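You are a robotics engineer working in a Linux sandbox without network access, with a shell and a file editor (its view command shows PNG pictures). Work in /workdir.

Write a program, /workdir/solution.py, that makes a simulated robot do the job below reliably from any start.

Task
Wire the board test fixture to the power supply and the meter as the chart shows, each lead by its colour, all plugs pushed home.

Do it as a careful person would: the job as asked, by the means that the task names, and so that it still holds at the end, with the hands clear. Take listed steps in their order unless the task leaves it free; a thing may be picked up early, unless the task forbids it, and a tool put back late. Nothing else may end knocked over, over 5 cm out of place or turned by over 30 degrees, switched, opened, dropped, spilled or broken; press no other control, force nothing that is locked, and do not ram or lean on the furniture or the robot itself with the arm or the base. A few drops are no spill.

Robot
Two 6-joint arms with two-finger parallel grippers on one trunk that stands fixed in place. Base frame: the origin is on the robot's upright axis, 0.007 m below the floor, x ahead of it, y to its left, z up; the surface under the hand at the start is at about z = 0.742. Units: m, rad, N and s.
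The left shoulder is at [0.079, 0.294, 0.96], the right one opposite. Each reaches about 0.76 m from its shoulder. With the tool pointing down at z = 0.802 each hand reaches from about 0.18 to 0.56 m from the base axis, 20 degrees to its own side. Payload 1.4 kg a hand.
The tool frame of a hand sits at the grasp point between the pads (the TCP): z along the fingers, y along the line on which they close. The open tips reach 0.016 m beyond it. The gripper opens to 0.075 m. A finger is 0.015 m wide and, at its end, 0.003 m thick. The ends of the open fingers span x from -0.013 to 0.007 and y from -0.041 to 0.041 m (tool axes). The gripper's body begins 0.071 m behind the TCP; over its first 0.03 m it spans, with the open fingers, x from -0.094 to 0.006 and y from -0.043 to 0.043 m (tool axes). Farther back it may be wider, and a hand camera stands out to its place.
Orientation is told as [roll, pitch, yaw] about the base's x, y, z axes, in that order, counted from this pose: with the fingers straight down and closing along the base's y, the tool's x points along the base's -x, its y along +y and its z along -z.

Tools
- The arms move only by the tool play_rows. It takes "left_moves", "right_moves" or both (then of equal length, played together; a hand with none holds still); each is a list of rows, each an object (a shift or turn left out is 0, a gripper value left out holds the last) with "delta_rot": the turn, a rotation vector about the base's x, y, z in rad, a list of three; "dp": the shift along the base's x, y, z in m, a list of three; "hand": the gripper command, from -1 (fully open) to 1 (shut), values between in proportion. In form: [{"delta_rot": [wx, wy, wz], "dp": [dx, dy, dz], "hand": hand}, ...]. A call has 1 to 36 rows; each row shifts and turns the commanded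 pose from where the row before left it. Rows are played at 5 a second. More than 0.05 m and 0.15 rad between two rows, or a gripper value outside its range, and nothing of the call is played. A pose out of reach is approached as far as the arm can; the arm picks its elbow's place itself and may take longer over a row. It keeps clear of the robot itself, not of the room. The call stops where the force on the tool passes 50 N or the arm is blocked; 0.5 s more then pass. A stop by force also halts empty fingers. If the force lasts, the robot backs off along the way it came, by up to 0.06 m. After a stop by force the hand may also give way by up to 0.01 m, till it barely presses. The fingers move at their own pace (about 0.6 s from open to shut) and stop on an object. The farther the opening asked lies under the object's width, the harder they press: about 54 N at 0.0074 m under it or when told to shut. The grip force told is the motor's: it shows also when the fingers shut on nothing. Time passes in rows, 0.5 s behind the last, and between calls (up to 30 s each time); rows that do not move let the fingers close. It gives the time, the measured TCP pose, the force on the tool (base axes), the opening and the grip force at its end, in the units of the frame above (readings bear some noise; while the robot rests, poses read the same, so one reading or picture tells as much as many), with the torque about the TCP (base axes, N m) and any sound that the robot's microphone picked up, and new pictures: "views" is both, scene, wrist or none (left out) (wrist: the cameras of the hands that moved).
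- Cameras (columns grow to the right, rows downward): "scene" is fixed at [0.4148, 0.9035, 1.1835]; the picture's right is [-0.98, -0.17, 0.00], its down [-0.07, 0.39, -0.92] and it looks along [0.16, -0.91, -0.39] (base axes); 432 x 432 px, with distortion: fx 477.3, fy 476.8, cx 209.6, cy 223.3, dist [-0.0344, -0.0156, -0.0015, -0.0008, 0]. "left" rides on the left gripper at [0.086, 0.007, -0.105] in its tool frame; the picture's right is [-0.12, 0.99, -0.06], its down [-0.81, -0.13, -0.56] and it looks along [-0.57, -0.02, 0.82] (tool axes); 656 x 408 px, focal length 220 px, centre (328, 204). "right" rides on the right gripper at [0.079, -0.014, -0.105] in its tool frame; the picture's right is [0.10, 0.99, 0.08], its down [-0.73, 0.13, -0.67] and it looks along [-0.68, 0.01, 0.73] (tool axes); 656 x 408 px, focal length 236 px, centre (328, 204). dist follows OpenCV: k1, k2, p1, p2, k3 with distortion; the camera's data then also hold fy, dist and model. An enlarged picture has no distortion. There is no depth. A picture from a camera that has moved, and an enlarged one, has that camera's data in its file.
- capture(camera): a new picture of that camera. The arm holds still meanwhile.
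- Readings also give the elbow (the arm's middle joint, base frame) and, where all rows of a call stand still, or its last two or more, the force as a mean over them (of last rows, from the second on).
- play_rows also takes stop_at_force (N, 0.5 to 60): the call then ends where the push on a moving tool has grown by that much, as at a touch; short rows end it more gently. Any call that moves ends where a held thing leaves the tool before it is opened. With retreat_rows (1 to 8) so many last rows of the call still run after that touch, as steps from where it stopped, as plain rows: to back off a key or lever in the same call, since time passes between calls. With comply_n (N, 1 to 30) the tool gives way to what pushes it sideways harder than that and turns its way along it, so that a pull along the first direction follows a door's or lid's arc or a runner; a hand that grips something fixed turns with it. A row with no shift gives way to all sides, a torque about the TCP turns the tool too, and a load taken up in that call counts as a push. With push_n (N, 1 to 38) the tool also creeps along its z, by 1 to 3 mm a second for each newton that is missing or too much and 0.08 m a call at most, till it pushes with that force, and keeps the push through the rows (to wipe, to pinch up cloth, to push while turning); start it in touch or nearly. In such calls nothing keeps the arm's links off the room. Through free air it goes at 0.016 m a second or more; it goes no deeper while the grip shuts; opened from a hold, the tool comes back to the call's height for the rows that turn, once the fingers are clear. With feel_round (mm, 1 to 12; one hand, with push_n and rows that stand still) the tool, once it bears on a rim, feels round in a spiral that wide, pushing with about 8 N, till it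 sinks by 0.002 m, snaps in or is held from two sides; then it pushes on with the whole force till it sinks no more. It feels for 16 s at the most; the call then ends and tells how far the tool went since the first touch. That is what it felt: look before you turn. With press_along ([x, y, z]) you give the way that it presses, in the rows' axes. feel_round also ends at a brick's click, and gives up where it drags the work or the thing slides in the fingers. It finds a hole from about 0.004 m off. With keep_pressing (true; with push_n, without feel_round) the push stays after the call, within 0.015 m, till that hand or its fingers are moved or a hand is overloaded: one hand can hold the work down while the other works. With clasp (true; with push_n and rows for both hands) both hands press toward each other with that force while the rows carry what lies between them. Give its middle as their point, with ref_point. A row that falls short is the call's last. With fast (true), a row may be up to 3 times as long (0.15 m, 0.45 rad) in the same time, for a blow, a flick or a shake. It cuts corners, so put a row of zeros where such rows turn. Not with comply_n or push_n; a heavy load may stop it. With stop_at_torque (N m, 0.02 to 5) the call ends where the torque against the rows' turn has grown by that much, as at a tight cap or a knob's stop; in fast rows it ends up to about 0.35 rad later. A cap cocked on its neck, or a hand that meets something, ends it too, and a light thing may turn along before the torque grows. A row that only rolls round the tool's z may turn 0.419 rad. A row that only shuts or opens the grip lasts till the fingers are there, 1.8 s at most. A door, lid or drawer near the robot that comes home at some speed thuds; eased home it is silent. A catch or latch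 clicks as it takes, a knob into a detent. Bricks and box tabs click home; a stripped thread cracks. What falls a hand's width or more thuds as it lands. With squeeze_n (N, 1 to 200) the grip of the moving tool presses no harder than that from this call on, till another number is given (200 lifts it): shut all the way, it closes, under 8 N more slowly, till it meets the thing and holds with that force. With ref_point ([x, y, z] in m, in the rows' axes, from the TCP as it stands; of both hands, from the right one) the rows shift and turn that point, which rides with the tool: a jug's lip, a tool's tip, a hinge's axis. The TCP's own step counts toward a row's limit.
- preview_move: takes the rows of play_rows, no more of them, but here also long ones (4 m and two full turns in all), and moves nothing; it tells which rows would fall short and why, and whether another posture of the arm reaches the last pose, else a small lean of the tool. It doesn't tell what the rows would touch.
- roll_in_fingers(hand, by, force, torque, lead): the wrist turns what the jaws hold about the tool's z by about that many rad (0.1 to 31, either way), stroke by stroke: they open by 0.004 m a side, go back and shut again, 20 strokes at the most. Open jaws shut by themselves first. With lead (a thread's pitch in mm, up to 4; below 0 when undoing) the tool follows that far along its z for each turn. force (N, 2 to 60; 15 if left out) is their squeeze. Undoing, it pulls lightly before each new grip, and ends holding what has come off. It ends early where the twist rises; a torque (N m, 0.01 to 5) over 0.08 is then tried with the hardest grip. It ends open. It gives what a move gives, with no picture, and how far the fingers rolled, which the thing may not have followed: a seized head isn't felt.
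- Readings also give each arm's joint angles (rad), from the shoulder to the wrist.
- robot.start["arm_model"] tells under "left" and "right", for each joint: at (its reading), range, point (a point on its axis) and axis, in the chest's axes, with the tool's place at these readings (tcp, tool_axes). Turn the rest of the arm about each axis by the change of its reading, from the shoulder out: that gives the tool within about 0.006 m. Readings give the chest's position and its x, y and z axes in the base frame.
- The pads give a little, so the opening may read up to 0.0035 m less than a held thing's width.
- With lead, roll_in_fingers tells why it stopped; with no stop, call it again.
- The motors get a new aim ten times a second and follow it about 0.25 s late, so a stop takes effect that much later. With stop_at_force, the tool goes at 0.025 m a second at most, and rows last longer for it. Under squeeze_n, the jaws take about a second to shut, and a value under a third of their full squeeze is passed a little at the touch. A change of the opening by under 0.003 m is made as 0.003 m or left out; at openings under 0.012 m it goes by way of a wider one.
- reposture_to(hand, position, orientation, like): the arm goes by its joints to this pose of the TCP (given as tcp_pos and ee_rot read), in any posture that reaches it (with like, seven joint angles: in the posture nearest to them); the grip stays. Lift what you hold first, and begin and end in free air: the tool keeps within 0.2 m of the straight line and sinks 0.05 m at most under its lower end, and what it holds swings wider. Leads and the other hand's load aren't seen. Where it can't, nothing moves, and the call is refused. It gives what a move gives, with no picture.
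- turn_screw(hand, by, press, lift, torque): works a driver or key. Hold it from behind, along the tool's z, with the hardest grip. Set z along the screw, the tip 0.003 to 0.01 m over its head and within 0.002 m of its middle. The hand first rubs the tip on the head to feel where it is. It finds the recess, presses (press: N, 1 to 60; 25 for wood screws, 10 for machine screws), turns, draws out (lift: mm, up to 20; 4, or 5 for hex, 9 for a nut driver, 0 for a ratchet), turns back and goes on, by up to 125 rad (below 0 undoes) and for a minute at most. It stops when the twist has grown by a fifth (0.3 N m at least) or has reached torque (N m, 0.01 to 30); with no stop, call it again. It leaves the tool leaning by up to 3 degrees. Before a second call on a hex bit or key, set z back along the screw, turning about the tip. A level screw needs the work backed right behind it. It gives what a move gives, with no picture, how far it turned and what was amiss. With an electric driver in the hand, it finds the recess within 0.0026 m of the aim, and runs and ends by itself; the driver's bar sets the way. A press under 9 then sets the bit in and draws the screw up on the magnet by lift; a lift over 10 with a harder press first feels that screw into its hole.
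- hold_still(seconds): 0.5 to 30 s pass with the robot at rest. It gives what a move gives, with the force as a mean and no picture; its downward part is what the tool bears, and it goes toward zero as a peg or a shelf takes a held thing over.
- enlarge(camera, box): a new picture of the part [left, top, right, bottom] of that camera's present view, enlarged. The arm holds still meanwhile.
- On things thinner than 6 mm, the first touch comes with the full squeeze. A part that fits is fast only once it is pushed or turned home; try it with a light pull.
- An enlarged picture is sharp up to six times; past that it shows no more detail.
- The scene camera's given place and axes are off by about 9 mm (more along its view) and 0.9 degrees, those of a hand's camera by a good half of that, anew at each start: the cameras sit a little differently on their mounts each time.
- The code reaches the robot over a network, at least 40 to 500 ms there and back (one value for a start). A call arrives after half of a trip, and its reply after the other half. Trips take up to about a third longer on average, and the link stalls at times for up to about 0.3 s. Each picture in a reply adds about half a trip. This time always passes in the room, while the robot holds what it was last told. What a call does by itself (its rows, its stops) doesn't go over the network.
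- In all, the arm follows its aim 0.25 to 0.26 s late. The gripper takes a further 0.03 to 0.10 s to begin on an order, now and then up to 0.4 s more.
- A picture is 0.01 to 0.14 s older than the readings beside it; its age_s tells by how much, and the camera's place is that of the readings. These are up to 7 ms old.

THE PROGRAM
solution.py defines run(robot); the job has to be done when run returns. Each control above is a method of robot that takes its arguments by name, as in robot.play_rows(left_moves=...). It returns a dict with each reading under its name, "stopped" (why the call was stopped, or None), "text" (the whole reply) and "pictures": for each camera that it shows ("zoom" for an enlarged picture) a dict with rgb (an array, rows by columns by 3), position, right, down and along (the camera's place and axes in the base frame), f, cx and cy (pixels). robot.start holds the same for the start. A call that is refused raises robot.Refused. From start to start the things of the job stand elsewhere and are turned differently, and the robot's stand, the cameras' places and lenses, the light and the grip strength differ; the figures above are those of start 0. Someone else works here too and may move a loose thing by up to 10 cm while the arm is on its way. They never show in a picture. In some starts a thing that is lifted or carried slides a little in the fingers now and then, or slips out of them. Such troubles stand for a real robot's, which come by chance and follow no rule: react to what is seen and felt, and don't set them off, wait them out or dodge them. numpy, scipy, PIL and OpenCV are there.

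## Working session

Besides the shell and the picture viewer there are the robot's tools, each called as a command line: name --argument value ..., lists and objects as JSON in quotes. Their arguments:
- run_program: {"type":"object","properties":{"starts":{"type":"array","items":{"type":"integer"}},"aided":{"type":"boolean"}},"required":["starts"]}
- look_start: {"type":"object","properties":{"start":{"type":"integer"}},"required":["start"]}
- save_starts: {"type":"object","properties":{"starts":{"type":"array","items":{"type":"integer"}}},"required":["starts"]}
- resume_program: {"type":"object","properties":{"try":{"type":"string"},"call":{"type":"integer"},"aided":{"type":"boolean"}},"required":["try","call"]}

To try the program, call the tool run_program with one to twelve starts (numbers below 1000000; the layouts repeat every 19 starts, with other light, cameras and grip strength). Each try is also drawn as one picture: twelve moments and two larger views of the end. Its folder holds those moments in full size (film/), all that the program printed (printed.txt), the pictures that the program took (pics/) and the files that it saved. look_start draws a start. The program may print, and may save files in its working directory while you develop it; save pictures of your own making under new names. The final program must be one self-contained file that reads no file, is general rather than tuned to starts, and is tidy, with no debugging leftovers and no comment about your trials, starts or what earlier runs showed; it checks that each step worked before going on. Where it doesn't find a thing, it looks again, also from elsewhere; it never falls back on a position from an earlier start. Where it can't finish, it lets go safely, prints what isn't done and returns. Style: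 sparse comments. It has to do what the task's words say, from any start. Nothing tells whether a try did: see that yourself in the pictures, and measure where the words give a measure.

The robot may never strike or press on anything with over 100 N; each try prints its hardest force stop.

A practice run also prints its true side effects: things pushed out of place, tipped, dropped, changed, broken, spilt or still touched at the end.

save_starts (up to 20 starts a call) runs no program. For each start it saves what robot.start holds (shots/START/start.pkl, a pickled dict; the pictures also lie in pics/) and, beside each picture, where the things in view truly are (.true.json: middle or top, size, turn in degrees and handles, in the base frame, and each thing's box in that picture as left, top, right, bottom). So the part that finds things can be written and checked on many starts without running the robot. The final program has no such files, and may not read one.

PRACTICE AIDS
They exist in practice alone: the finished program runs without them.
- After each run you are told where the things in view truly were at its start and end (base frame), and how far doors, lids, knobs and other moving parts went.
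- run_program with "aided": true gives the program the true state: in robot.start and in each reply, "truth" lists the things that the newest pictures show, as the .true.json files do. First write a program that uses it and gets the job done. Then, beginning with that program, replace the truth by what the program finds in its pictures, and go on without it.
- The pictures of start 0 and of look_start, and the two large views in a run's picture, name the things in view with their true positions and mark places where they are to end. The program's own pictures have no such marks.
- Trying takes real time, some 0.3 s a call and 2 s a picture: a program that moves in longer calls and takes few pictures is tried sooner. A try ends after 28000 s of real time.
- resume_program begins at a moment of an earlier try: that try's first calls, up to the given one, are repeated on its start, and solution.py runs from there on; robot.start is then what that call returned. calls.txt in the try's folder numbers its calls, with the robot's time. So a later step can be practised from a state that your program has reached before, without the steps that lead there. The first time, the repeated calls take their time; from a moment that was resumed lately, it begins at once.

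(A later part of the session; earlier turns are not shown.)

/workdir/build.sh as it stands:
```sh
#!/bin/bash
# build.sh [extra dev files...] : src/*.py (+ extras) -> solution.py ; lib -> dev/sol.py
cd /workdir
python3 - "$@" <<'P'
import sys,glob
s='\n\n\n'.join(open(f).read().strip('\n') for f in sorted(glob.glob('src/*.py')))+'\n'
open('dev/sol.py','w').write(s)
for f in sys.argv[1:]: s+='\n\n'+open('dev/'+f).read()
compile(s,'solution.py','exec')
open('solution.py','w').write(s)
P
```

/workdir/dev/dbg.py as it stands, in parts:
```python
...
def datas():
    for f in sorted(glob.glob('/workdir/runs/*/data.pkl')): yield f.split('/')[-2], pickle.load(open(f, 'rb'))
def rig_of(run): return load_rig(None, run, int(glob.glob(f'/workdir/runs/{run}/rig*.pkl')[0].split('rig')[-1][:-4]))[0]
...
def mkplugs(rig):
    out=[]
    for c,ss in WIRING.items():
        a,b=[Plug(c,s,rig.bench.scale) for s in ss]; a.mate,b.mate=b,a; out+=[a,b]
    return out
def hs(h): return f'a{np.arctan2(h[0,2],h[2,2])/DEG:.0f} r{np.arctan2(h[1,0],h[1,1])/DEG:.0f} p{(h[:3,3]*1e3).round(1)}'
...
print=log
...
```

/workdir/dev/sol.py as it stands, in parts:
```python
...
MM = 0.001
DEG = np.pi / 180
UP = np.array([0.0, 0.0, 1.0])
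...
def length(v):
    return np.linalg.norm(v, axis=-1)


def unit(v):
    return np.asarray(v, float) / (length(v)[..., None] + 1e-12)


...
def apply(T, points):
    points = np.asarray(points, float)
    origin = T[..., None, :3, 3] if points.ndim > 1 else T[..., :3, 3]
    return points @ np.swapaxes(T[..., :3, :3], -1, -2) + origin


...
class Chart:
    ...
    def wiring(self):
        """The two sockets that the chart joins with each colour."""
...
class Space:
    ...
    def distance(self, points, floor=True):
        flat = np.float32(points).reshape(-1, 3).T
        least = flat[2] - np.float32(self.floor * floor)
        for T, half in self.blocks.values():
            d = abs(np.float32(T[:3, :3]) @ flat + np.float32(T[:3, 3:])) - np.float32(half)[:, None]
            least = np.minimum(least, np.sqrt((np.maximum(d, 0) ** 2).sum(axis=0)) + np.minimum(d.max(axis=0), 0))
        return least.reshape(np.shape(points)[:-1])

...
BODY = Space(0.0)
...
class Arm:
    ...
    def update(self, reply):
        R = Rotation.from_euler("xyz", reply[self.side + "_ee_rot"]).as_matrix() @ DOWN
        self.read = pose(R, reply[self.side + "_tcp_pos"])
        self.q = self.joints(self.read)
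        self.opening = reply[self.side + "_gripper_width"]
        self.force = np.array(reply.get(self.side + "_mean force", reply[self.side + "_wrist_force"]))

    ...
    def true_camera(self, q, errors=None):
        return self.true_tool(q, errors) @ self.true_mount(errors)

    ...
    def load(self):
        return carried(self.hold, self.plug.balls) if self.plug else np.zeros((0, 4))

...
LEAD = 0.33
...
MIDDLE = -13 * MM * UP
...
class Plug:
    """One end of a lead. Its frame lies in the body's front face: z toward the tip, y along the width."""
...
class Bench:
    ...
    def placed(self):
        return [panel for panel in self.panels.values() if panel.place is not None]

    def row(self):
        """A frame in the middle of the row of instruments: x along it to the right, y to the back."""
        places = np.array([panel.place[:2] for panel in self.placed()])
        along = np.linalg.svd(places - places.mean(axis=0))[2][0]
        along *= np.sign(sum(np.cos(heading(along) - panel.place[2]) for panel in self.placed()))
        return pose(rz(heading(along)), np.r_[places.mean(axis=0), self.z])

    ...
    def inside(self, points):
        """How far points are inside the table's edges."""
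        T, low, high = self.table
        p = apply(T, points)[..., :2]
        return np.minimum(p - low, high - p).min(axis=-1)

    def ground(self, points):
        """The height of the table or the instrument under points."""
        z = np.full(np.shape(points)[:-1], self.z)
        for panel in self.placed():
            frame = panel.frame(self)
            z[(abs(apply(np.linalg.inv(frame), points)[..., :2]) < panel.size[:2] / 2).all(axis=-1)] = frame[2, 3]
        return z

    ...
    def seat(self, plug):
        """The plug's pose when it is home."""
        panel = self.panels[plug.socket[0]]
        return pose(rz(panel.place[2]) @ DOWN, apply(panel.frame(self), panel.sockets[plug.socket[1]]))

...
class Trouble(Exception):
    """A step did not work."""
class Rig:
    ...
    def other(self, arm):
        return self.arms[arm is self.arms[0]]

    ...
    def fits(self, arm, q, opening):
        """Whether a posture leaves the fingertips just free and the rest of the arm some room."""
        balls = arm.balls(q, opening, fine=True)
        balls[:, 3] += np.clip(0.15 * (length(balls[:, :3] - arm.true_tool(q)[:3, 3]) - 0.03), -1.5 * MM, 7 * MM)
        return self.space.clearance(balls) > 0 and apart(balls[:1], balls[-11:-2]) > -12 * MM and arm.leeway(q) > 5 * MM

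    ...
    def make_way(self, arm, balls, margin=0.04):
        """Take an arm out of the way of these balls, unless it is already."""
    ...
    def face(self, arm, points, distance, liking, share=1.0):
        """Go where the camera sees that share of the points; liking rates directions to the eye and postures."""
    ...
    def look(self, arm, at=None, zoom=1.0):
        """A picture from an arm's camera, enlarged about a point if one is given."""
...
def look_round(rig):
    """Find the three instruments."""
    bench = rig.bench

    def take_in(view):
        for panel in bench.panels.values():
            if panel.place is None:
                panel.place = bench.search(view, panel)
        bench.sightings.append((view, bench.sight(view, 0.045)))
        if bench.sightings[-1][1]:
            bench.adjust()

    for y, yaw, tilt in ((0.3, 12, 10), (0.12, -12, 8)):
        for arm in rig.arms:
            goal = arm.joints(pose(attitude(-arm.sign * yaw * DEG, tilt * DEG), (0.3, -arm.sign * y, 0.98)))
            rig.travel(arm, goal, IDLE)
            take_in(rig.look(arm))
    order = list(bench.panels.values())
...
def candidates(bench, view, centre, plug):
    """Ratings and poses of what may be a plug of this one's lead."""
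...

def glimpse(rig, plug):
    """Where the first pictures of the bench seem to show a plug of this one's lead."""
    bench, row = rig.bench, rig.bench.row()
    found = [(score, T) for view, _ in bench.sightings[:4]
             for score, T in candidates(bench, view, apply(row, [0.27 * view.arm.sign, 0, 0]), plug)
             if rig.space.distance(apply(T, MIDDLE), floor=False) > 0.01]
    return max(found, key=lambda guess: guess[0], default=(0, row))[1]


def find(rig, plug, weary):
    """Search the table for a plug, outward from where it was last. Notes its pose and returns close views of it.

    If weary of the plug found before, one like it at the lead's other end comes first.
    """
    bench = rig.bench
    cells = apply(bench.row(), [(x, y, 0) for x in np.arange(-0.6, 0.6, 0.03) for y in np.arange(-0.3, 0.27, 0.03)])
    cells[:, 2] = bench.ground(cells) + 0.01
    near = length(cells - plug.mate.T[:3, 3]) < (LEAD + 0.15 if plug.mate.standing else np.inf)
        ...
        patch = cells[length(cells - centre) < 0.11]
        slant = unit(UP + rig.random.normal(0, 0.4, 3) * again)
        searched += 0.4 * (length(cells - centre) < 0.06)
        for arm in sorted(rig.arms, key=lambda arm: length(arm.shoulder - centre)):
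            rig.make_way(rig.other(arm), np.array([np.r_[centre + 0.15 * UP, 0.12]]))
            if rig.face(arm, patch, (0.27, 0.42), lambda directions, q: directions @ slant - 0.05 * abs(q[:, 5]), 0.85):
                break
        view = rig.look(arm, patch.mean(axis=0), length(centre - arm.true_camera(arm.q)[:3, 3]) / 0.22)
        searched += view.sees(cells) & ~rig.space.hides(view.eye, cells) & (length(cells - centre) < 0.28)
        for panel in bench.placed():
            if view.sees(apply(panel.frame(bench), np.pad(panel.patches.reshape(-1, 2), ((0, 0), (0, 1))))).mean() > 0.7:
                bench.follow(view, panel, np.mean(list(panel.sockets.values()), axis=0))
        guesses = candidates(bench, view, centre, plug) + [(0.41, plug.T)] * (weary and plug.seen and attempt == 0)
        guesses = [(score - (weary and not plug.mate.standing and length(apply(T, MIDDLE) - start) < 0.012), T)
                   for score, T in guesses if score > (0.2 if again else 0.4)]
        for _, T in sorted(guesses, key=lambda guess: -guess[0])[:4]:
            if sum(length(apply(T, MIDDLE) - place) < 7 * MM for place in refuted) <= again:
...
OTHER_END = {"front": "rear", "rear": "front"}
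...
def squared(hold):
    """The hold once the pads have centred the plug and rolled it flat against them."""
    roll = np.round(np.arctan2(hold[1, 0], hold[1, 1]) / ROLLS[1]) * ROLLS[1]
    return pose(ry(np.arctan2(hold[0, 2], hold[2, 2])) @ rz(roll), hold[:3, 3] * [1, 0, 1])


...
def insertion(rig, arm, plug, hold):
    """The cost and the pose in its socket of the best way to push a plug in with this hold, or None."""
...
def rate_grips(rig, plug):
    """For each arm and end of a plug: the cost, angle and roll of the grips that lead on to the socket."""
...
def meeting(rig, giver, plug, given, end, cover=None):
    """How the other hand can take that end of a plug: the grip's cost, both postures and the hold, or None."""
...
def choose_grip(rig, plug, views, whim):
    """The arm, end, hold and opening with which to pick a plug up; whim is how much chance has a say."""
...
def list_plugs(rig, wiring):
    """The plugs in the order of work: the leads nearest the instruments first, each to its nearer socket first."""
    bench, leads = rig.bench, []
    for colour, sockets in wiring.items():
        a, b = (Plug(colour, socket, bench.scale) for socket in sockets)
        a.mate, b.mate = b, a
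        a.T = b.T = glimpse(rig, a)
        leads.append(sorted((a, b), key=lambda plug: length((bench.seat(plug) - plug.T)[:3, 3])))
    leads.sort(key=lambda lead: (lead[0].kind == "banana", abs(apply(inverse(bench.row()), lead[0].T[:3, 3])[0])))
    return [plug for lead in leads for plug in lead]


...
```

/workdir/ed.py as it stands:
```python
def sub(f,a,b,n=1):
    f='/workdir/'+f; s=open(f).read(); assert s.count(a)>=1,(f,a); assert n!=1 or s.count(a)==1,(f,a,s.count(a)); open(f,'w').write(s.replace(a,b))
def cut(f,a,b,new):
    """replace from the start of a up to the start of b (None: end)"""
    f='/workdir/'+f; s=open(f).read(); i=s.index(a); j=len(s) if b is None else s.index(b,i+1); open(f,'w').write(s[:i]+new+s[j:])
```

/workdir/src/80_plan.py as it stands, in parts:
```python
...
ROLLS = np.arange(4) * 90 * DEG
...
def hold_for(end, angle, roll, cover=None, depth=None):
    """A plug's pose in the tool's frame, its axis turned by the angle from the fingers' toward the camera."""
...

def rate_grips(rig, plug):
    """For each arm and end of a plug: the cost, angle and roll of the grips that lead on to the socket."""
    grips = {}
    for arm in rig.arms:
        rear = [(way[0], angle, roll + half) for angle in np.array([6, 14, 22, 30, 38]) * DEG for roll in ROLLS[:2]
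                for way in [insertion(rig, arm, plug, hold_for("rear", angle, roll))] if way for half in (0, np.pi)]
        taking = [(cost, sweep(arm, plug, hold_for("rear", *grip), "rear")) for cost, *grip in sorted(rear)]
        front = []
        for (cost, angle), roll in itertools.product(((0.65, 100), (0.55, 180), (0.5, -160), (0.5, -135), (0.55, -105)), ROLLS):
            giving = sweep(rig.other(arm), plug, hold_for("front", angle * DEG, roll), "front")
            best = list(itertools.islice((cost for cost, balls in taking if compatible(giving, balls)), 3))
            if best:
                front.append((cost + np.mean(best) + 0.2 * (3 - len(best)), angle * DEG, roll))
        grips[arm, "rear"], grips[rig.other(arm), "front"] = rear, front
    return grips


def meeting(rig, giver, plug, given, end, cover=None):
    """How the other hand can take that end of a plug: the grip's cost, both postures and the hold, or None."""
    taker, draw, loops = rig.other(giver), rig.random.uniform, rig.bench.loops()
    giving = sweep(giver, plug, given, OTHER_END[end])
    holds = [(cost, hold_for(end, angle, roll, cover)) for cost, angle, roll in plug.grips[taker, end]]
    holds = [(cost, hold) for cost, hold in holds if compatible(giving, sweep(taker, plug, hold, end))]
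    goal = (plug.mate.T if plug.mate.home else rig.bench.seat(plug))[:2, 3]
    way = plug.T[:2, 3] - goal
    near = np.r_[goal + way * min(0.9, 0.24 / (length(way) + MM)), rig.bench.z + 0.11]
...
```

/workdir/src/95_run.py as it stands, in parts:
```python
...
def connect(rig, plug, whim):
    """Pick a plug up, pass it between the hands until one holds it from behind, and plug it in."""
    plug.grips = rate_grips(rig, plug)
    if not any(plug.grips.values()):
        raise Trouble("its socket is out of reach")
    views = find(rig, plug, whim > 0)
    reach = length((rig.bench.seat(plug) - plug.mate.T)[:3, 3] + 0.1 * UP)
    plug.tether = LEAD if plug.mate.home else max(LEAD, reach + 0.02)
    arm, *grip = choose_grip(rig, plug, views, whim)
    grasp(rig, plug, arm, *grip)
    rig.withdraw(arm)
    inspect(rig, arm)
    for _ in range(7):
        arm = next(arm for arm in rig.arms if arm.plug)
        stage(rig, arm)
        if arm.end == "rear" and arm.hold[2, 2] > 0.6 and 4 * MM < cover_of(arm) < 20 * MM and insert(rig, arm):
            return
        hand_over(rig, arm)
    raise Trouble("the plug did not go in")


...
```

```bash
cd /workdir && python3 - <<'E'
from ed import *
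cut('src/75_find.py','def glimpse(rig, plug):','def find(rig','''def open_cells(rig):
    """Points all over the table and the instruments."""
    cells = apply(rig.bench.row(), [(x, y, 0) for x in np.arange(-0.6, 0.6, 0.03) for y in np.arange(-0.3, 0.27, 0.03)])
    cells[:, 2] = rig.bench.ground(cells) + 0.01
    return cells[(rig.bench.inside(cells) > 0) & (rig.space.distance(cells) > 3 * MM)]


def overlook(rig, cells, centre, slant=UP):
    """A picture from above of the cells round one of them."""
    patch = cells[length(cells - centre) < 0.11]
    for arm in sorted(rig.arms, key=lambda arm: length(arm.shoulder - centre)):
        rig.make_way(rig.other(arm), np.array([np.r_[centre + 0.15 * UP, 0.12]]))
        if rig.face(arm, patch, (0.27, 0.42), lambda directions, q: directions @ slant - 0.05 * abs(q[:, 5]), 0.85):
            break
    return rig.look(arm, patch.mean(axis=0), length(centre - arm.true_camera(arm.q)[:3, 3]) / 0.22)


def glimpse(rig, plugs):
    """Note roughly where each lead's plugs lie."""
    cells = open_cells(rig)
    centres = [cells[np.argmin(length(cells - apply(rig.bench.row(), [x, 0, 0])))] for x in (-0.33, 0.33)]
    views = [(overlook(rig, cells, centre), centre) for centre in centres]
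    views += [(view, min(centres, key=lambda centre: length(centre - view.eye))) for view, _ in rig.bench.sightings[:2]]
    for plug in plugs:
        found = [(score, T) for view, centre in views for score, T in candidates(rig.bench, view, centre, plug)
                 if rig.space.distance(apply(T, MIDDLE), floor=False) > 0.01]
        plug.T = plug.mate.T = max(found, key=lambda guess: guess[0], default=(0, rig.bench.row()))[1]


''')
cut('src/75_find.py','    bench = rig.bench\n    cells = apply(bench.row()','        searched += view.sees','''    bench, cells = rig.bench, open_cells(rig)
    if plug.mate.standing:
        cells = cells[length(cells - plug.mate.T[:3, 3]) < LEAD + 0.15]
    searched, start, refuted = np.zeros(len(cells)), apply(plug.T, MIDDLE), []
    for attempt in range(12):
        i = np.argmin(length(cells - start) + 0.35 * searched)
        centre, again = cells[i], searched[i] >= 1
        view = overlook(rig, cells, centre, unit(UP + rig.random.normal(0, 0.4, 3) * again))
        arm = view.arm
        searched += 0.4 * (length(cells - centre) < 0.06)
''')
cut('src/95_run.py','    bench, leads = rig.bench, []','    leads.sort(','''    bench = rig.bench
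    leads = [[Plug(colour, socket, bench.scale) for socket in sockets] for colour, sockets in wiring.items()]
    for a, b in leads:
        a.mate, b.mate = b, a
    glimpse(rig, [a for a, _ in leads])
    for lead in leads:
        lead.sort(key=lambda plug: length((bench.seat(plug) - plug.T)[:3, 3]))
''')
E
./build.sh && cat > dev/t20.py <<'E'
from dbg import *
import sol
R=pickle.load(open('/tmp/fits.pkl','rb'))
sol.litter=lambda *a: np.zeros((0,3))
for n,D in datas():
    if len(sys.argv)>1 and n not in sys.argv[1:]: continue
    rig=rig_of(n); b=rig.bench; b.table[1][1]=min(b.table[1][1],-.18); rig.space.blocks.update(BODY.blocks); b.plugs=mkplugs(rig); print(n,[p.place.round(2) for p in b.placed()],list(rig.space.blocks)[:6])
    for a in rig.arms: a.plug=None
    for p in b.plugs:
        c=[t for nn,pl,t,_,_ in R if nn==n and pl.colour==p.colour and pl.kind==p.kind]
        p.T=c[(p.socket[0]=='fixture')%len(c)] if c else None
    for p in b.plugs:
        if p.T is None or p.mate.T is None: continue
        t0=time.time(); p.grips=rate_grips(rig,p); t1=time.time()
        s=f'  {p.colour[0]}>{p.socket[0][0]}{p.socket[1]:6} '+' '.join(f'{a.side[0]}{e[0]}:{len(g)},{min(g,default=[9])[0]:.2f}' for (a,e),g in p.grips.items())
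        p.tether=max(LEAD,length((b.seat(p)-p.mate.T)[:3,3]+.1*UP)+.02)
        try:
            arm,end,hold,op=choose_grip(rig,p,[],0); t2=time.time(); s+=f' | {t1-t0:.1f} {t2-t1:.1f}s {arm.side} {end} {hs(hold)}'
            hold=squared(hold)
            for k in range(4):
                if end=='rear' and hold[2,2]>.6 and insertion(rig,arm,p,hold): s+=' INS'; break
                m=meeting(rig,arm,p,hold,OTHER_END[end])
                if not m: s+=' DEAD'; break
                arm=rig.other(arm); end=OTHER_END[end]; hold=m[3]; s+=f' > {arm.side[0]} {end} {hs(hold)[:9]}'
        except Trouble as e: s+=' '+str(e)
        print(s)
E
cd dev && time timeout 550 python3 t20.py 020_start19 020_start29 021_start21
```

```text
020_start19 [array([ 0.59,  0.21, -1.51]), array([ 0.54,  0.02, -1.64]), array([ 0.53, -0.15, -1.78])] ['yoke', 'trunk', ('shoulder', -0.3), ('shoulder', 0.3), 'supply', ('supply', 'fitting')]
  r>sPLUS   lr:20,0.08 rf:20,0.58 rr:0,9.00 lf:0,9.00 | 0.2 0.5s left rear a85 r180 p[19.8  0.  12.9] > r front a-105 r-9 DEAD
  r>fPLUS   lr:20,0.09 rf:20,0.59 rr:8,1.20 lf:20,1.70 | 0.3 0.5s left rear a85 r180 p[19.8  0.  12.9] > r front a180 r90  > l rear a14 r90 p INS
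  b>sMINUS  lr:20,0.08 rf:20,0.58 rr:0,9.00 lf:0,9.00 | 0.2 0.4s left rear a95 r180 p[20.   0.   9.6] > r front a-135 r90 > l rear a14 r-90  INS
  b>fMINUS  lr:16,0.20 rf:20,0.70 rr:12,0.71 lf:20,1.21 | 0.3 0.5s left rear a95 r180 p[20.   0.   9.5] > r front a-160 r-9 > l rear a30 r90 p INS
  w>sUSB    lr:18,0.10 rf:20,0.67 rr:0,9.00 lf:0,9.00 | 0.2 0.6s right front a105 r180 p[-1.   0.  13.3] > l rear a14 r90 p INS
  w>fCHARGE lr:12,0.33 rf:20,0.96 rr:12,0.48 lf:20,1.04 | 0.3 0.6s right front a105 r180 p[-0.2  0.  13.6] > l rear a22 r90 p INS
  y>mVOLTS  lr:8,1.20 rf:20,1.70 rr:20,0.19 lf:20,0.69 | 0.3 0.5s right rear a75 r156 p[19.1  0.8 19.5] > l front a-135 r-9 DEAD
  y>fPROBE  lr:12,0.51 rf:20,1.01 rr:20,0.21 lf:20,0.71 | 0.3 0.6s right rear a65 r180 p[18.5 -0.  21.1] > l front a180 r180 > r rear a30 r180  INS
020_start29 [array([ 0.32,  0.2 , -1.58]), array([ 0.34,  0.01, -1.66]), array([ 0.3 , -0.16, -1.49])] ['yoke', 'trunk', ('shoulder', -0.3), ('shoulder', 0.3), 'supply', ('supply', 'fitting')]
  r>sPLUS   lr:20,0.13 rf:20,0.63 rr:8,1.09 lf:20,1.59 | 0.4 0.5s left rear a75 r-180 p[18.5 -6.8 16.7] > r front a-160 r-9 DEAD
  r>fPLUS   lr:20,0.14 rf:20,0.64 rr:20,0.17 lf:20,0.67 no hand can get at the plug
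  b>sMINUS  lr:20,0.13 rf:20,0.63 rr:12,0.52 lf:20,1.02 | 0.4 0.5s left front a105 r180 p[-1.3  0.  12.3] > r rear a22 r-90  INS
  b>fMINUS  lr:20,0.14 rf:20,0.64 rr:20,0.17 lf:20,0.67 | 0.4 0.5s left rear a85 r180 p[19.8  0.  12.7] > r front a-160 r-9 > l rear a30 r180  INS
  w>sUSB    lr:6,0.16 rf:20,0.72 rr:8,0.28 lf:18,0.87 | 0.2 0.4s right front a95 r180 p[-4.  -0.  12.3] > l rear a6 r180 p INS
  w>fCHARGE lr:10,0.30 rf:18,0.83 rr:10,0.27 lf:18,0.81 | 0.3 0.5s right front a95 r180 p[-4.  -0.  12.8] > l rear a6 r180 p INS
  y>mVOLTS  lr:4,1.34 rf:20,1.84 rr:12,0.27 lf:20,0.77 | 0.4 0.6s right rear a95 r180 p[20.   0.   9.3] > l front a-160 r-9 > r rear a38 r-90  INS
  y>fPROBE  lr:20,0.15 rf:20,0.65 rr:20,0.16 lf:20,0.66 | 0.4 0.6s right rear a95 r180 p[20.   0.   9.3] > l front a-135 r-9 > r rear a14 r90 p INS
021_start21 [array([ 0.42,  0.12, -1.54]), array([ 0.38, -0.07, -1.48]), array([ 0.34, -0.26, -1.76])] ['yoke', 'trunk', ('shoulder', -0.3), ('shoulder', 0.3), 'supply', ('supply', 'fitting')]
  r>sPLUS   lr:20,0.10 rf:20,0.60 rr:12,0.53 lf:20,1.03 | 0.3 0.5s left rear a95 r180 p[20.   0.   9.5] > r front a-160 r-9 > l rear a38 r180  INS
  r>fPLUS   lr:20,0.14 rf:20,0.64 rr:20,0.14 lf:20,0.64 | 0.4 0.5s left rear a85 r180 p[19.8  0.  12.9] > r front a-160 r-9 > l rear a38 r-90  INS
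  b>sMINUS  lr:20,0.11 rf:20,0.61 rr:20,0.27 lf:20,0.77 | 0.3 0.5s right front a-75 r0 p[-1.5  0.  12.6] > l rear a14 r-90  INS
  b>fMINUS  lr:20,0.14 rf:20,0.64 rr:20,0.13 lf:20,0.63 | 0.3 0.5s right front a-75 r12 p[-1.1  0.3 14. ] > l rear a14 r90 p INS
  w>sUSB    lr:14,0.13 rf:20,0.69 rr:14,0.14 lf:20,0.68 | 0.3 0.6s right front a105 r180 p[-1.   0.  13.3] > l rear a14 r90 p INS
  w>fCHARGE lr:14,0.16 rf:20,0.70 rr:14,0.13 lf:20,0.67 | 0.3 0.6s right front a105 r180 p[-0.2 -0.  13.6] > l rear a14 r90 p INS
  y>mVOLTS  lr:8,0.84 rf:20,1.34 rr:20,0.14 lf:20,0.64 | 0.3 0.5s right rear a95 r180 p[20.   0.   9.5] > l front a-160 r90 > r rear a30 r180  INS
  y>fPROBE  lr:16,0.36 rf:20,0.86 rr:20,0.12 lf:20,0.62 | 0.4 0.6s right front a105 r180 p[-1.2  0.  12.5] > l rear a22 r90 p INS
real	0m24.184s
user	0m23.667s
sys	0m0.370s
```

```bash
cd /workdir && python3 - <<'E'
from ed import *
cut('src/80_plan.py','def rate_grips(rig, plug):','def meeting(','''def rear_grips(rig, arm, plug):
    """Cost, angle and roll of the grips with which an arm can push a plug in."""
    return [(way[0], angle, roll + half) for angle in np.array([6, 14, 22, 30, 38]) * DEG for roll in ROLLS[:2]
            for way in [insertion(rig, arm, plug, hold_for("rear", angle, roll))] if way for half in (0, np.pi)]


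def front_grips(rig, arm, plug):
    """Cost, angle and roll of the grips from which an arm can pass a plug on to be pushed in."""
    kinds = ((0.6, 100), (0.6, 135), (0.55, 180), (0.5, -160), (0.5, -135), (0.55, -105))
    return [(cost + plan[0], angle * DEG, roll + half) for cost, angle in kinds for roll in ROLLS[:2]
            for plan in [meeting(rig, arm, plug, hold_for("front", angle * DEG, roll), "rear")] if plan for half in (0, np.pi)]


''')
cut('src/95_run.py','    plug.grips = rate_grips','    arm, *grip = choose','''    plug.grips = {(arm, "rear"): rear_grips(rig, arm, plug) for arm in rig.arms}
    if not any(plug.grips.values()):
        raise Trouble("its socket is out of reach")
    views = find(rig, plug, whim > 0)
    reach = length((rig.bench.seat(plug) - plug.mate.T)[:3, 3] + 0.1 * UP)
    plug.tether = LEAD if plug.mate.home else max(LEAD, reach + 0.02)
    plug.grips.update({(arm, "front"): front_grips(rig, arm, plug) for arm in rig.arms})
''')
sub('dev/t20.py',"t0=time.time(); p.grips=rate_grips(rig,p); t1=time.time()","t0=time.time(); p.tether=max(LEAD,length((b.seat(p)-p.mate.T)[:3,3]+.1*UP)+.02); p.grips={(a,'rear'):rear_grips(rig,a,p) for a in rig.arms}; p.grips.update({(a,'front'):front_grips(rig,a,p) for a in rig.arms}); t1=time.time()\n        if '-v' in sys.argv: print('     ',[(a.side[0],e[0],[(round(c,2),round(x/DEG),round(r/DEG)) for c,x,r in g[::2]]) for (a,e),g in p.grips.items()])")
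E
./build.sh; cd dev && time timeout 550 python3 t20.py 020_start19 021_start21 -v | sed 's/np.float64//g'
```

```text
020_start19 [array([ 0.59,  0.21, -1.51]), array([ 0.54,  0.02, -1.64]), array([ 0.53, -0.15, -1.78])] ['yoke', 'trunk', ('shoulder', -0.3), ('shoulder', 0.3), 'supply', ('supply', 'fitting')]
      [('l', 'r', [((0.51), 6, 0), ((0.51), 6, 90), ((0.08), 14, 0), ((0.08), 14, 90), ((0.28), 22, 0), ((0.28), 22, 90), ((0.71), 30, 0), ((0.71), 30, 90), ((1.33), 38, 0), ((1.33), 38, 90)]), ('r', 'r', []), ('l', 'f', []), ('r', 'f', [((0.68), 100, 0), ((0.68), 100, 90), ((0.68), 135, 0), ((1.93), 135, 90), ((1.26), 180, 0), ((1.26), 180, 90), ((1.83), -160, 0), ((0.63), -105, 0), ((0.63), -105, 90)])]
  r>sPLUS   lr:20,0.08 rr:0,9.00 lf:0,9.00 rf:18,0.63 | 1.1 0.4s left rear a85 r180 p[19.8  0.  12.9] > r front a-105 r-9 DEAD
      [('l', 'r', [((0.66), 6, 0), ((0.66), 6, 90), ((0.09), 14, 0), ((0.09), 14, 90), ((0.3), 22, 0), ((0.3), 22, 90), ((0.73), 30, 0), ((0.73), 30, 90), ((1.36), 38, 0), ((1.36), 38, 90)]), ('r', 'r', [((1.2), 30, 0), ((1.2), 30, 90), ((1.91), 38, 0), ((1.91), 38, 90)]), ('l', 'f', [((1.8), 100, 0), ((1.8), 100, 90), ((1.8), 135, 0), ((1.8), 135, 90), ((1.75), 180, 0), ((1.75), 180, 90), ((1.7), -160, 0), ((1.7), -160, 90), ((1.7), -135, 0), ((1.7), -135, 90), ((1.75), -105, 0), ((1.75), -105, 90)]), ('r', 'f', [((0.69), 100, 0), ((0.69), 100, 90), ((0.69), 135, 0), ((0.69), 135, 90), ((1.28), 180, 0), ((1.28), 180, 90), ((1.23), -160, 0), ((0.8), -160, 90), ((0.8), -135, 0), ((0.59), -135, 90), ((0.64), -105, 0), ((0.64), -105, 90)])]
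  r>fPLUS   lr:20,0.09 rr:8,1.20 lf:24,1.70 rf:24,0.59 | 1.4 0.5s left rear a85 r180 p[19.8  0.  12.9] > r front a-135 r-9 > l rear a22 r90 p INS
      [('l', 'r', [((0.63), 6, 0), ((0.63), 6, 90), ((0.08), 14, 0), ((0.08), 14, 90), ((0.29), 22, 0), ((0.29), 22, 90), ((0.73), 30, 0), ((0.73), 30, 90), ((1.36), 38, 0), ((1.36), 38, 90)]), ('r', 'r', []), ('l', 'f', []), ('r', 'f', [((0.68), 100, 0), ((0.68), 100, 90), ((0.68), 135, 0), ((0.68), 135, 90), ((0.63), 180, 0), ((0.63), 180, 90), ((1.86), -160, 0), ((1.86), -160, 90), ((0.58), -135, 0), ((1.23), -135, 90), ((1.91), -105, 0), ((0.63), -105, 90)])]
  b>sMINUS  lr:20,0.08 rr:0,9.00 lf:0,9.00 rf:24,0.58 | 0.8 0.5s left rear a95 r180 p[20.   0.   9.6] > r front a-105 r90 > l rear a14 r-90  INS
      [('l', 'r', [((0.2), 14, 0), ((0.2), 14, 90), ((0.3), 22, 0), ((0.3), 22, 90), ((0.74), 30, 0), ((0.74), 30, 90), ((1.37), 38, 0), ((1.37), 38, 90)]), ('r', 'r', [((0.71), 22, 0), ((0.71), 22, 90), ((1.17), 30, 0), ((1.17), 30, 90), ((1.9), 38, 0), ((1.9), 38, 90)]), ('l', 'f', [((1.31), 100, 0), ((1.77), 100, 90), ((1.31), 135, 0), ((1.31), 135, 90), ((1.26), 180, 0), ((1.72), 180, 90), ((1.21), -160, 0), ((1.21), -160, 90), ((1.21), -135, 0), ((1.21), -135, 90), ((1.26), -105, 0), ((1.26), -105, 90)]), ('r', 'f', [((0.8), 100, 0), ((0.8), 100, 90), ((0.8), 135, 0), ((0.8), 135, 90), ((0.85), 180, 0), ((0.85), 180, 90), ((1.87), -160, 0), ((0.8), -160, 90), ((0.8), -135, 0), ((1.24), -135, 90), ((0.75), -105, 0), ((0.75), -105, 90)])]
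  b>fMINUS  lr:16,0.20 rr:12,0.71 lf:24,1.21 rf:24,0.75 | 1.3 0.6s left rear a95 r180 p[20.   0.   9.5] > r front a135 r-90 > l rear a14 r-90  INS
      [('l', 'r', [((0.99), 6, 0), ((0.55), 14, 0), ((0.1), 14, 90), ((0.52), 22, 0), ((0.31), 22, 90), ((0.73), 30, 0), ((0.73), 30, 90), ((1.08), 38, 0), ((1.33), 38, 90)]), ('r', 'r', []), ('l', 'f', []), ('r', 'f', [((0.7), 100, 0), ((0.7), 100, 90), ((0.7), 135, 0), ((0.7), 135, 90), ((0.65), 180, 0), ((0.86), 180, 90), ((0.6), -160, 0), ((0.81), -160, 90), ((0.6), -135, 0), ((0.6), -135, 90), ((0.65), -105, 0), ((0.65), -105, 90)])]
  w>sUSB    lr:18,0.10 rr:0,9.00 lf:0,9.00 rf:24,0.60 | 0.9 0.6s right front a105 r180 p[-1.   0.  13.3] > l rear a14 r90 p INS
      [('l', 'r', [((1.09), 22, 0), ((0.33), 22, 90), ((0.75), 30, 0), ((0.71), 30, 90), ((1.09), 38, 0), ((1.25), 38, 90)]), ('r', 'r', [((0.68), 22, 0), ((0.48), 22, 90), ((1.03), 30, 0), ((0.91), 30, 90), ((1.5), 38, 0), ((1.46), 38, 90)]), ('l', 'f', [((1.08), 100, 0), ((1.08), 100, 90), ((1.08), 135, 0), ((1.08), 135, 90), ((1.23), 180, 0), ((1.03), 180, 90), ((1.53), -160, 0), ((1.53), -160, 90), ((1.18), -135, 0), ((0.98), -135, 90), ((1.23), -105, 0), ((1.23), -105, 90)]), ('r', 'f', [((0.93), 100, 0), ((0.93), 100, 90), ((0.93), 135, 0), ((0.93), 135, 90), ((1.26), 180, 0), ((1.3), 180, 90), ((0.83), -160, 0), ((0.83), -160, 90), ((0.83), -135, 0), ((0.83), -135, 90), ((0.88), -105, 0), ((0.88), -105, 90)])]
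  w>fCHARGE lr:12,0.33 rr:12,0.48 lf:24,0.98 rf:24,0.83 | 1.5 0.6s right front a105 r180 p[-0.2  0.  13.6] > l rear a22 r90 p INS
      [('l', 'r', [((1.2), 30, 0), ((1.2), 30, 90), ((1.41), 38, 0), ((1.41), 38, 90)]), ('r', 'r', [((0.19), 6, 0), ((0.19), 6, 90), ((0.2), 14, 0), ((0.2), 14, 90), ((0.56), 22, 0), ((0.56), 22, 90), ((1.12), 30, 0), ((1.12), 30, 90), ((1.85), 38, 0), ((1.85), 38, 90)]), ('l', 'f', [((0.8), 100, 0), ((0.8), 100, 90), ((0.79), 135, 0), ((0.79), 135, 90), ((1.11), 180, 0), ((1.67), 180, 90), ((0.7), -160, 0), ((2.35), -160, 90), ((1.06), -135, 0), ((0.7), -135, 90), ((0.75), -105, 0), ((0.74), -105, 90)]), ('r', 'f', [((1.8), 100, 0), ((2.01), 100, 90), ((1.8), 135, 0), ((2.01), 135, 90), ((1.75), 180, 0), ((1.75), 180, 90), ((1.7), -160, 90), ((1.7), -135, 0), ((1.7), -135, 90), ((1.96), -105, 0), ((1.75), -105, 90)])]
  y>mVOLTS  lr:8,1.20 rr:20,0.19 lf:24,0.70 rf:22,1.70 | 2.7 0.6s right rear a75 r156 p[19.1  0.8 19.5] > l front a135 r90  > r rear a6 r-90 p INS
      [('l', 'r', [((0.51), 22, 0), ((0.51), 22, 90), ((0.77), 30, 0), ((0.77), 30, 90), ((1.4), 38, 0), ((1.4), 38, 90)]), ('r', 'r', [((0.5), 6, 0), ((0.5), 6, 90), ((0.21), 14, 0), ((0.21), 14, 90), ((0.57), 22, 0), ((0.57), 22, 90), ((1.13), 30, 0), ((1.13), 30, 90), ((1.87), 38, 0), ((1.87), 38, 90)]), ('l', 'f', [((0.81), 100, 0), ((0.81), 100, 90), ((0.81), 135, 0), ((0.81), 135, 90), ((0.76), 180, 0), ((1.68), 180, 90), ((2.37), -160, 0), ((1.07), -160, 90), ((1.0), -135, 0), ((0.71), -135, 90), ((0.76), -105, 0), ((0.76), -105, 90)]), ('r', 'f', [((1.37), 100, 0), ((1.37), 100, 90), ((1.11), 135, 0), ((1.11), 135, 90), ((1.06), 180, 0), ((1.06), 180, 90), ((1.01), -160, 0), ((1.01), -160, 90), ((1.01), -135, 0), ((1.01), -135, 90), ((1.06), -105, 0), ((1.06), -105, 90)])]
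  y>fPROBE  lr:12,0.51 rr:20,0.21 lf:24,0.71 rf:24,1.01 | 1.9 0.5s right rear a65 r180 p[18.5 -0.  21.1] > l front a-135 r-9 > r rear a14 r90 p INS
021_start21 [array([ 0.42,  0.12, -1.54]), array([ 0.38, -0.07, -1.48]), array([ 0.34, -0.26, -1.76])] ['yoke', 'trunk', ('shoulder', -0.3), ('shoulder', 0.3), 'supply', ('supply', 'fitting')]
      [('l', 'r', [((0.34), 6, 0), ((0.34), 6, 90), ((0.1), 14, 0), ((0.1), 14, 90), ((0.28), 22, 0), ((0.28), 22, 90), ((0.71), 30, 0), ((0.71), 30, 90), ((1.17), 38, 0), ((1.17), 38, 90)]), ('r', 'r', [((0.53), 22, 0), ((0.53), 22, 90), ((0.97), 30, 0), ((0.97), 30, 90), ((1.66), 38, 0), ((1.66), 38, 90)]), ('l', 'f', [((1.13), 100, 0), ((1.13), 100, 90), ((1.13), 135, 0), ((1.13), 135, 90), ((2.21), 180, 0), ((1.08), 180, 90), ((1.47), -160, 0), ((1.03), -160, 90), ((1.03), -135, 0), ((1.03), -135, 90), ((1.08), -105, 0), ((1.08), -105, 90)]), ('r', 'f', [((0.94), 100, 0), ((0.94), 100, 90), ((0.7), 135, 0), ((0.7), 135, 90), ((0.83), 180, 0), ((0.83), 180, 90), ((1.67), -160, 0), ((1.67), -160, 90), ((0.6), -135, 0), ((0.6), -135, 90), ((0.89), -105, 0), ((0.89), -105, 90)])]
  r>sPLUS   lr:20,0.10 rr:12,0.53 lf:24,1.03 rf:24,0.60 | 1.8 0.5s left rear a95 r180 p[20.   0.   9.5] > r front a-135 r90 > l rear a22 r0 p[ INS
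      [('l', 'r', [((0.32), 6, 0), ((0.32), 6, 90), ((0.14), 14, 0), ((0.14), 14, 90), ((0.35), 22, 0), ((0.35), 22, 90), ((0.8), 30, 0), ((0.8), 30, 90), ((1.42), 38, 0), ((1.42), 38, 90)]), ('r', 'r', [((0.26), 6, 0), ((0.26), 6, 90), ((0.14), 14, 0), ((0.14), 14, 90), ((0.42), 22, 0), ((0.42), 22, 90), ((0.94), 30, 0), ((0.94), 30, 90), ((1.57), 38, 0), ((1.57), 38, 90)]), ('l', 'f', [((1.02), 100, 0), ((0.86), 100, 90), ((0.74), 135, 0), ((0.74), 135, 90), ((2.12), 180, 0), ((2.12), 180, 90), ((0.76), -160, 0), ((0.64), -160, 90), ((0.64), -135, 0), ((0.64), -135, 90), ((0.69), -105, 0), ((0.69), -105, 90)]), ('r', 'f', [((0.92), 100, 0), ((0.92), 100, 90), ((0.74), 135, 0), ((0.74), 135, 90), ((0.9), 180, 0), ((0.9), 180, 90), ((1.92), -160, 0), ((1.92), -160, 90), ((0.64), -135, 0), ((1.3), -135, 90), ((0.69), -105, 0), ((0.69), -105, 90)])]
  r>fPLUS   lr:20,0.14 rr:20,0.14 lf:24,0.64 rf:24,0.64 | 2.0 0.5s left rear a85 r180 p[19.8  0.  12.9] > r front a-105 r90 > l rear a6 r180 p INS
      [('l', 'r', [((0.34), 6, 0), ((0.34), 6, 90), ((0.11), 14, 0), ((0.11), 14, 90), ((0.3), 22, 0), ((0.3), 22, 90), ((0.74), 30, 0), ((0.74), 30, 90), ((1.25), 38, 0), ((1.25), 38, 90)]), ('r', 'r', [((1.32), 6, 0), ((1.32), 6, 90), ((0.27), 14, 0), ((0.27), 14, 90), ((0.46), 22, 0), ((0.46), 22, 90), ((0.96), 30, 0), ((0.96), 30, 90), ((1.65), 38, 0), ((1.65), 38, 90)]), ('l', 'f', [((1.06), 100, 0), ((1.06), 100, 90), ((0.87), 135, 0), ((0.87), 135, 90), ((1.01), 180, 0), ((0.82), 180, 90), ((0.77), -160, 0), ((0.77), -160, 90), ((0.77), -135, 0), ((0.77), -135, 90), ((0.82), -105, 0), ((0.82), -105, 90)]), ('r', 'f', [((0.94), 100, 0), ((0.94), 100, 90), ((0.71), 135, 0), ((0.71), 135, 90), ((0.85), 180, 0), ((0.85), 180, 90), ((1.24), -160, 0), ((1.75), -160, 90), ((0.61), -135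, 0), ((0.61), -135, 90), ((0.66), -105, 0), ((0.89), -105, 90)])]
  b>sMINUS  lr:20,0.11 rr:20,0.27 lf:24,0.77 rf:24,0.61 | 1.9 0.5s right front a-75 r0 p[-1.5  0.  12.6] > l rear a22 r-90  INS
      [('l', 'r', [((0.31), 6, 0), ((0.31), 6, 90), ((0.14), 14, 0), ((0.14), 14, 90), ((0.35), 22, 0), ((0.35), 22, 90), ((0.8), 30, 0), ((0.8), 30, 90), ((1.45), 38, 0), ((1.45), 38, 90)]), ('r', 'r', [((0.26), 6, 0), ((0.26), 6, 90), ((0.13), 14, 0), ((0.13), 14, 90), ((0.41), 22, 0), ((0.41), 22, 90), ((0.92), 30, 0), ((0.92), 30, 90), ((1.5), 38, 0), ((1.5), 38, 90)]), ('l', 'f', [((1.01), 100, 0), ((0.86), 100, 90), ((0.73), 135, 0), ((0.73), 135, 90), ((0.68), 180, 0), ((2.05), 180, 90), ((0.76), -160, 0), ((0.63), -160, 90), ((0.76), -135, 0), ((0.63), -135, 90), ((0.68), -105, 0), ((0.68), -105, 90)]), ('r', 'f', [((0.91), 100, 0), ((0.91), 100, 90), ((0.74), 135, 0), ((0.74), 135, 90), ((0.9), 180, 0), ((0.69), 180, 90), ((1.95), -160, 0), ((1.3), -160, 90), ((0.64), -135, 0), ((0.81), -135, 90), ((0.69), -105, 0), ((0.69), -105, 90)])]
  b>fMINUS  lr:20,0.14 rr:20,0.13 lf:24,0.63 rf:24,0.64 | 1.8 0.5s right front a-75 r12 p[-1.1  0.3 14. ] > l rear a14 r90 p INS
      [('l', 'r', [((0.5), 6, 0), ((0.33), 6, 90), ((0.31), 14, 0), ((0.13), 14, 90), ((0.41), 22, 0), ((0.7), 30, 0), ((1.1), 38, 0)]), ('r', 'r', [((0.49), 6, 0), ((0.35), 6, 90), ((0.28), 14, 0), ((0.14), 14, 90), ((0.51), 22, 0), ((0.91), 30, 0), ((1.42), 38, 0)]), ('l', 'f', [((0.74), 100, 0), ((0.95), 100, 90), ((0.74), 135, 0), ((0.74), 135, 90), ((0.83), 180, 0), ((0.83), 180, 90), ((1.41), -160, 0), ((0.78), -160, 90), ((0.64), -135, 0), ((0.64), -135, 90), ((0.69), -105, 0), ((0.69), -105, 90)]), ('r', 'f', [((0.73), 100, 0), ((0.93), 100, 90), ((0.73), 135, 0), ((0.73), 135, 90), ((0.88), 180, 0), ((0.86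), 180, 90), ((0.83), -160, 0), ((0.81), -160, 90), ((0.63), -135, 0), ((0.63), -135, 90), ((0.68), -105, 0), ((0.68), -105, 90)])]
  w>sUSB    lr:14,0.13 rr:14,0.14 lf:24,0.64 rf:24,0.63 | 1.4 0.5s right front a105 r180 p[-1.   0.  13.3] > l rear a14 r90 p INS
      [('l', 'r', [((0.69), 6, 0), ((0.41), 6, 90), ((0.26), 14, 0), ((0.16), 14, 90), ((0.44), 22, 0), ((0.83), 30, 0), ((1.36), 38, 0)]), ('r', 'r', [((0.41), 6, 0), ((0.26), 6, 90), ((0.28), 14, 0), ((0.13), 14, 90), ((0.45), 22, 0), ((0.75), 30, 0), ((1.14), 38, 0)]), ('l', 'f', [((1.01), 100, 0), ((0.86), 100, 90), ((0.73), 135, 0), ((0.73), 135, 90), ((0.83), 180, 0), ((0.68), 180, 90), ((1.25), -160, 0), ((1.25), -160, 90), ((0.63), -135, 0), ((0.63), -135, 90), ((0.83), -105, 0), ((0.81), -105, 90)]), ('r', 'f', [((1.04), 100, 0), ((1.01), 100, 90), ((0.76), 135, 0), ((0.76), 135, 90), ((1.38), 180, 0), ((1.91), 180, 90), ((0.66), -160, 0), ((0.76), -160, 90), ((0.66), -135, 0), ((0.66), -135, 90), ((0.71), -105, 0), ((0.71), -105, 90)])]
  w>fCHARGE lr:14,0.16 rr:14,0.13 lf:24,0.63 rf:24,0.66 | 1.4 0.5s right front a105 r180 p[-0.2 -0.  13.6] > l rear a14 r90 p INS
      [('l', 'r', [((0.84), 30, 0), ((0.84), 30, 90), ((1.48), 38, 0), ((1.48), 38, 90)]), ('r', 'r', [((0.27), 6, 0), ((0.27), 6, 90), ((0.14), 14, 0), ((0.14), 14, 90), ((0.44), 22, 0), ((0.44), 22, 90), ((0.72), 30, 0), ((0.72), 30, 90), ((1.09), 38, 0), ((1.09), 38, 90)]), ('l', 'f', [((0.87), 100, 0), ((0.87), 100, 90), ((1.04), 135, 0), ((0.74), 135, 90), ((0.99), 180, 0), ((0.69), 180, 90), ((0.94), -160, 0), ((1.59), -160, 90), ((0.94), -135, 0), ((1.59), -135, 90), ((0.69), -105, 0), ((0.69), -105, 90)]), ('r', 'f', [((1.44), 100, 0), ((1.44), 100, 90), ((1.44), 135, 0), ((1.44), 135, 90), ((2.03), 180, 0), ((1.34), -160, 0), ((1.34),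 -160, 90), ((1.34), -135, 0), ((1.34), -135, 90), ((1.39), -105, 0), ((1.39), -105, 90)])]
  y>mVOLTS  lr:8,0.84 rr:20,0.14 lf:24,0.69 rf:22,1.34 | 2.4 0.5s right rear a95 r180 p[20.   0.   9.5] > l front a-105 r-9 > r rear a14 r0 p[ INS
      [('l', 'r', [((0.49), 14, 0), ((0.49), 14, 90), ((0.36), 22, 0), ((0.36), 22, 90), ((0.83), 30, 0), ((0.83), 30, 90), ((1.47), 38, 0), ((1.47), 38, 90)]), ('r', 'r', [((0.26), 6, 0), ((0.26), 6, 90), ((0.12), 14, 0), ((0.12), 14, 90), ((0.39), 22, 0), ((0.39), 22, 90), ((0.85), 30, 0), ((0.85), 30, 90), ((1.31), 38, 0), ((1.31), 38, 90)]), ('l', 'f', [((0.86), 100, 0), ((0.86), 100, 90), ((0.72), 135, 0), ((0.72), 135, 90), ((1.4), 180, 0), ((0.94), 180, 90), ((1.81), -160, 0), ((0.89), -160, 90), ((0.76), -135, 0), ((1.81), -135, 90), ((0.67), -105, 0), ((0.94), -105, 90)]), ('r', 'f', [((0.96), 100, 0), ((0.96), 100, 90), ((1.09), 135, 0), ((0.96), 135, 90), ((0.91), 180, 0), ((1.04), 180, 90), ((0.99), -160, 0), ((0.86), -160, 90), ((0.86), -135, 0), ((0.86), -135, 90), ((0.91), -105, 0), ((0.91), -105, 90)])]
  y>fPROBE  lr:16,0.36 rr:20,0.12 lf:24,0.67 rf:24,0.86 | 1.8 0.5s right front a105 r180 p[-1.2  0.  12.5] > l rear a22 r90 p INS
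real	0m37.206s
user	0m36.731s
sys	0m0.315s
```

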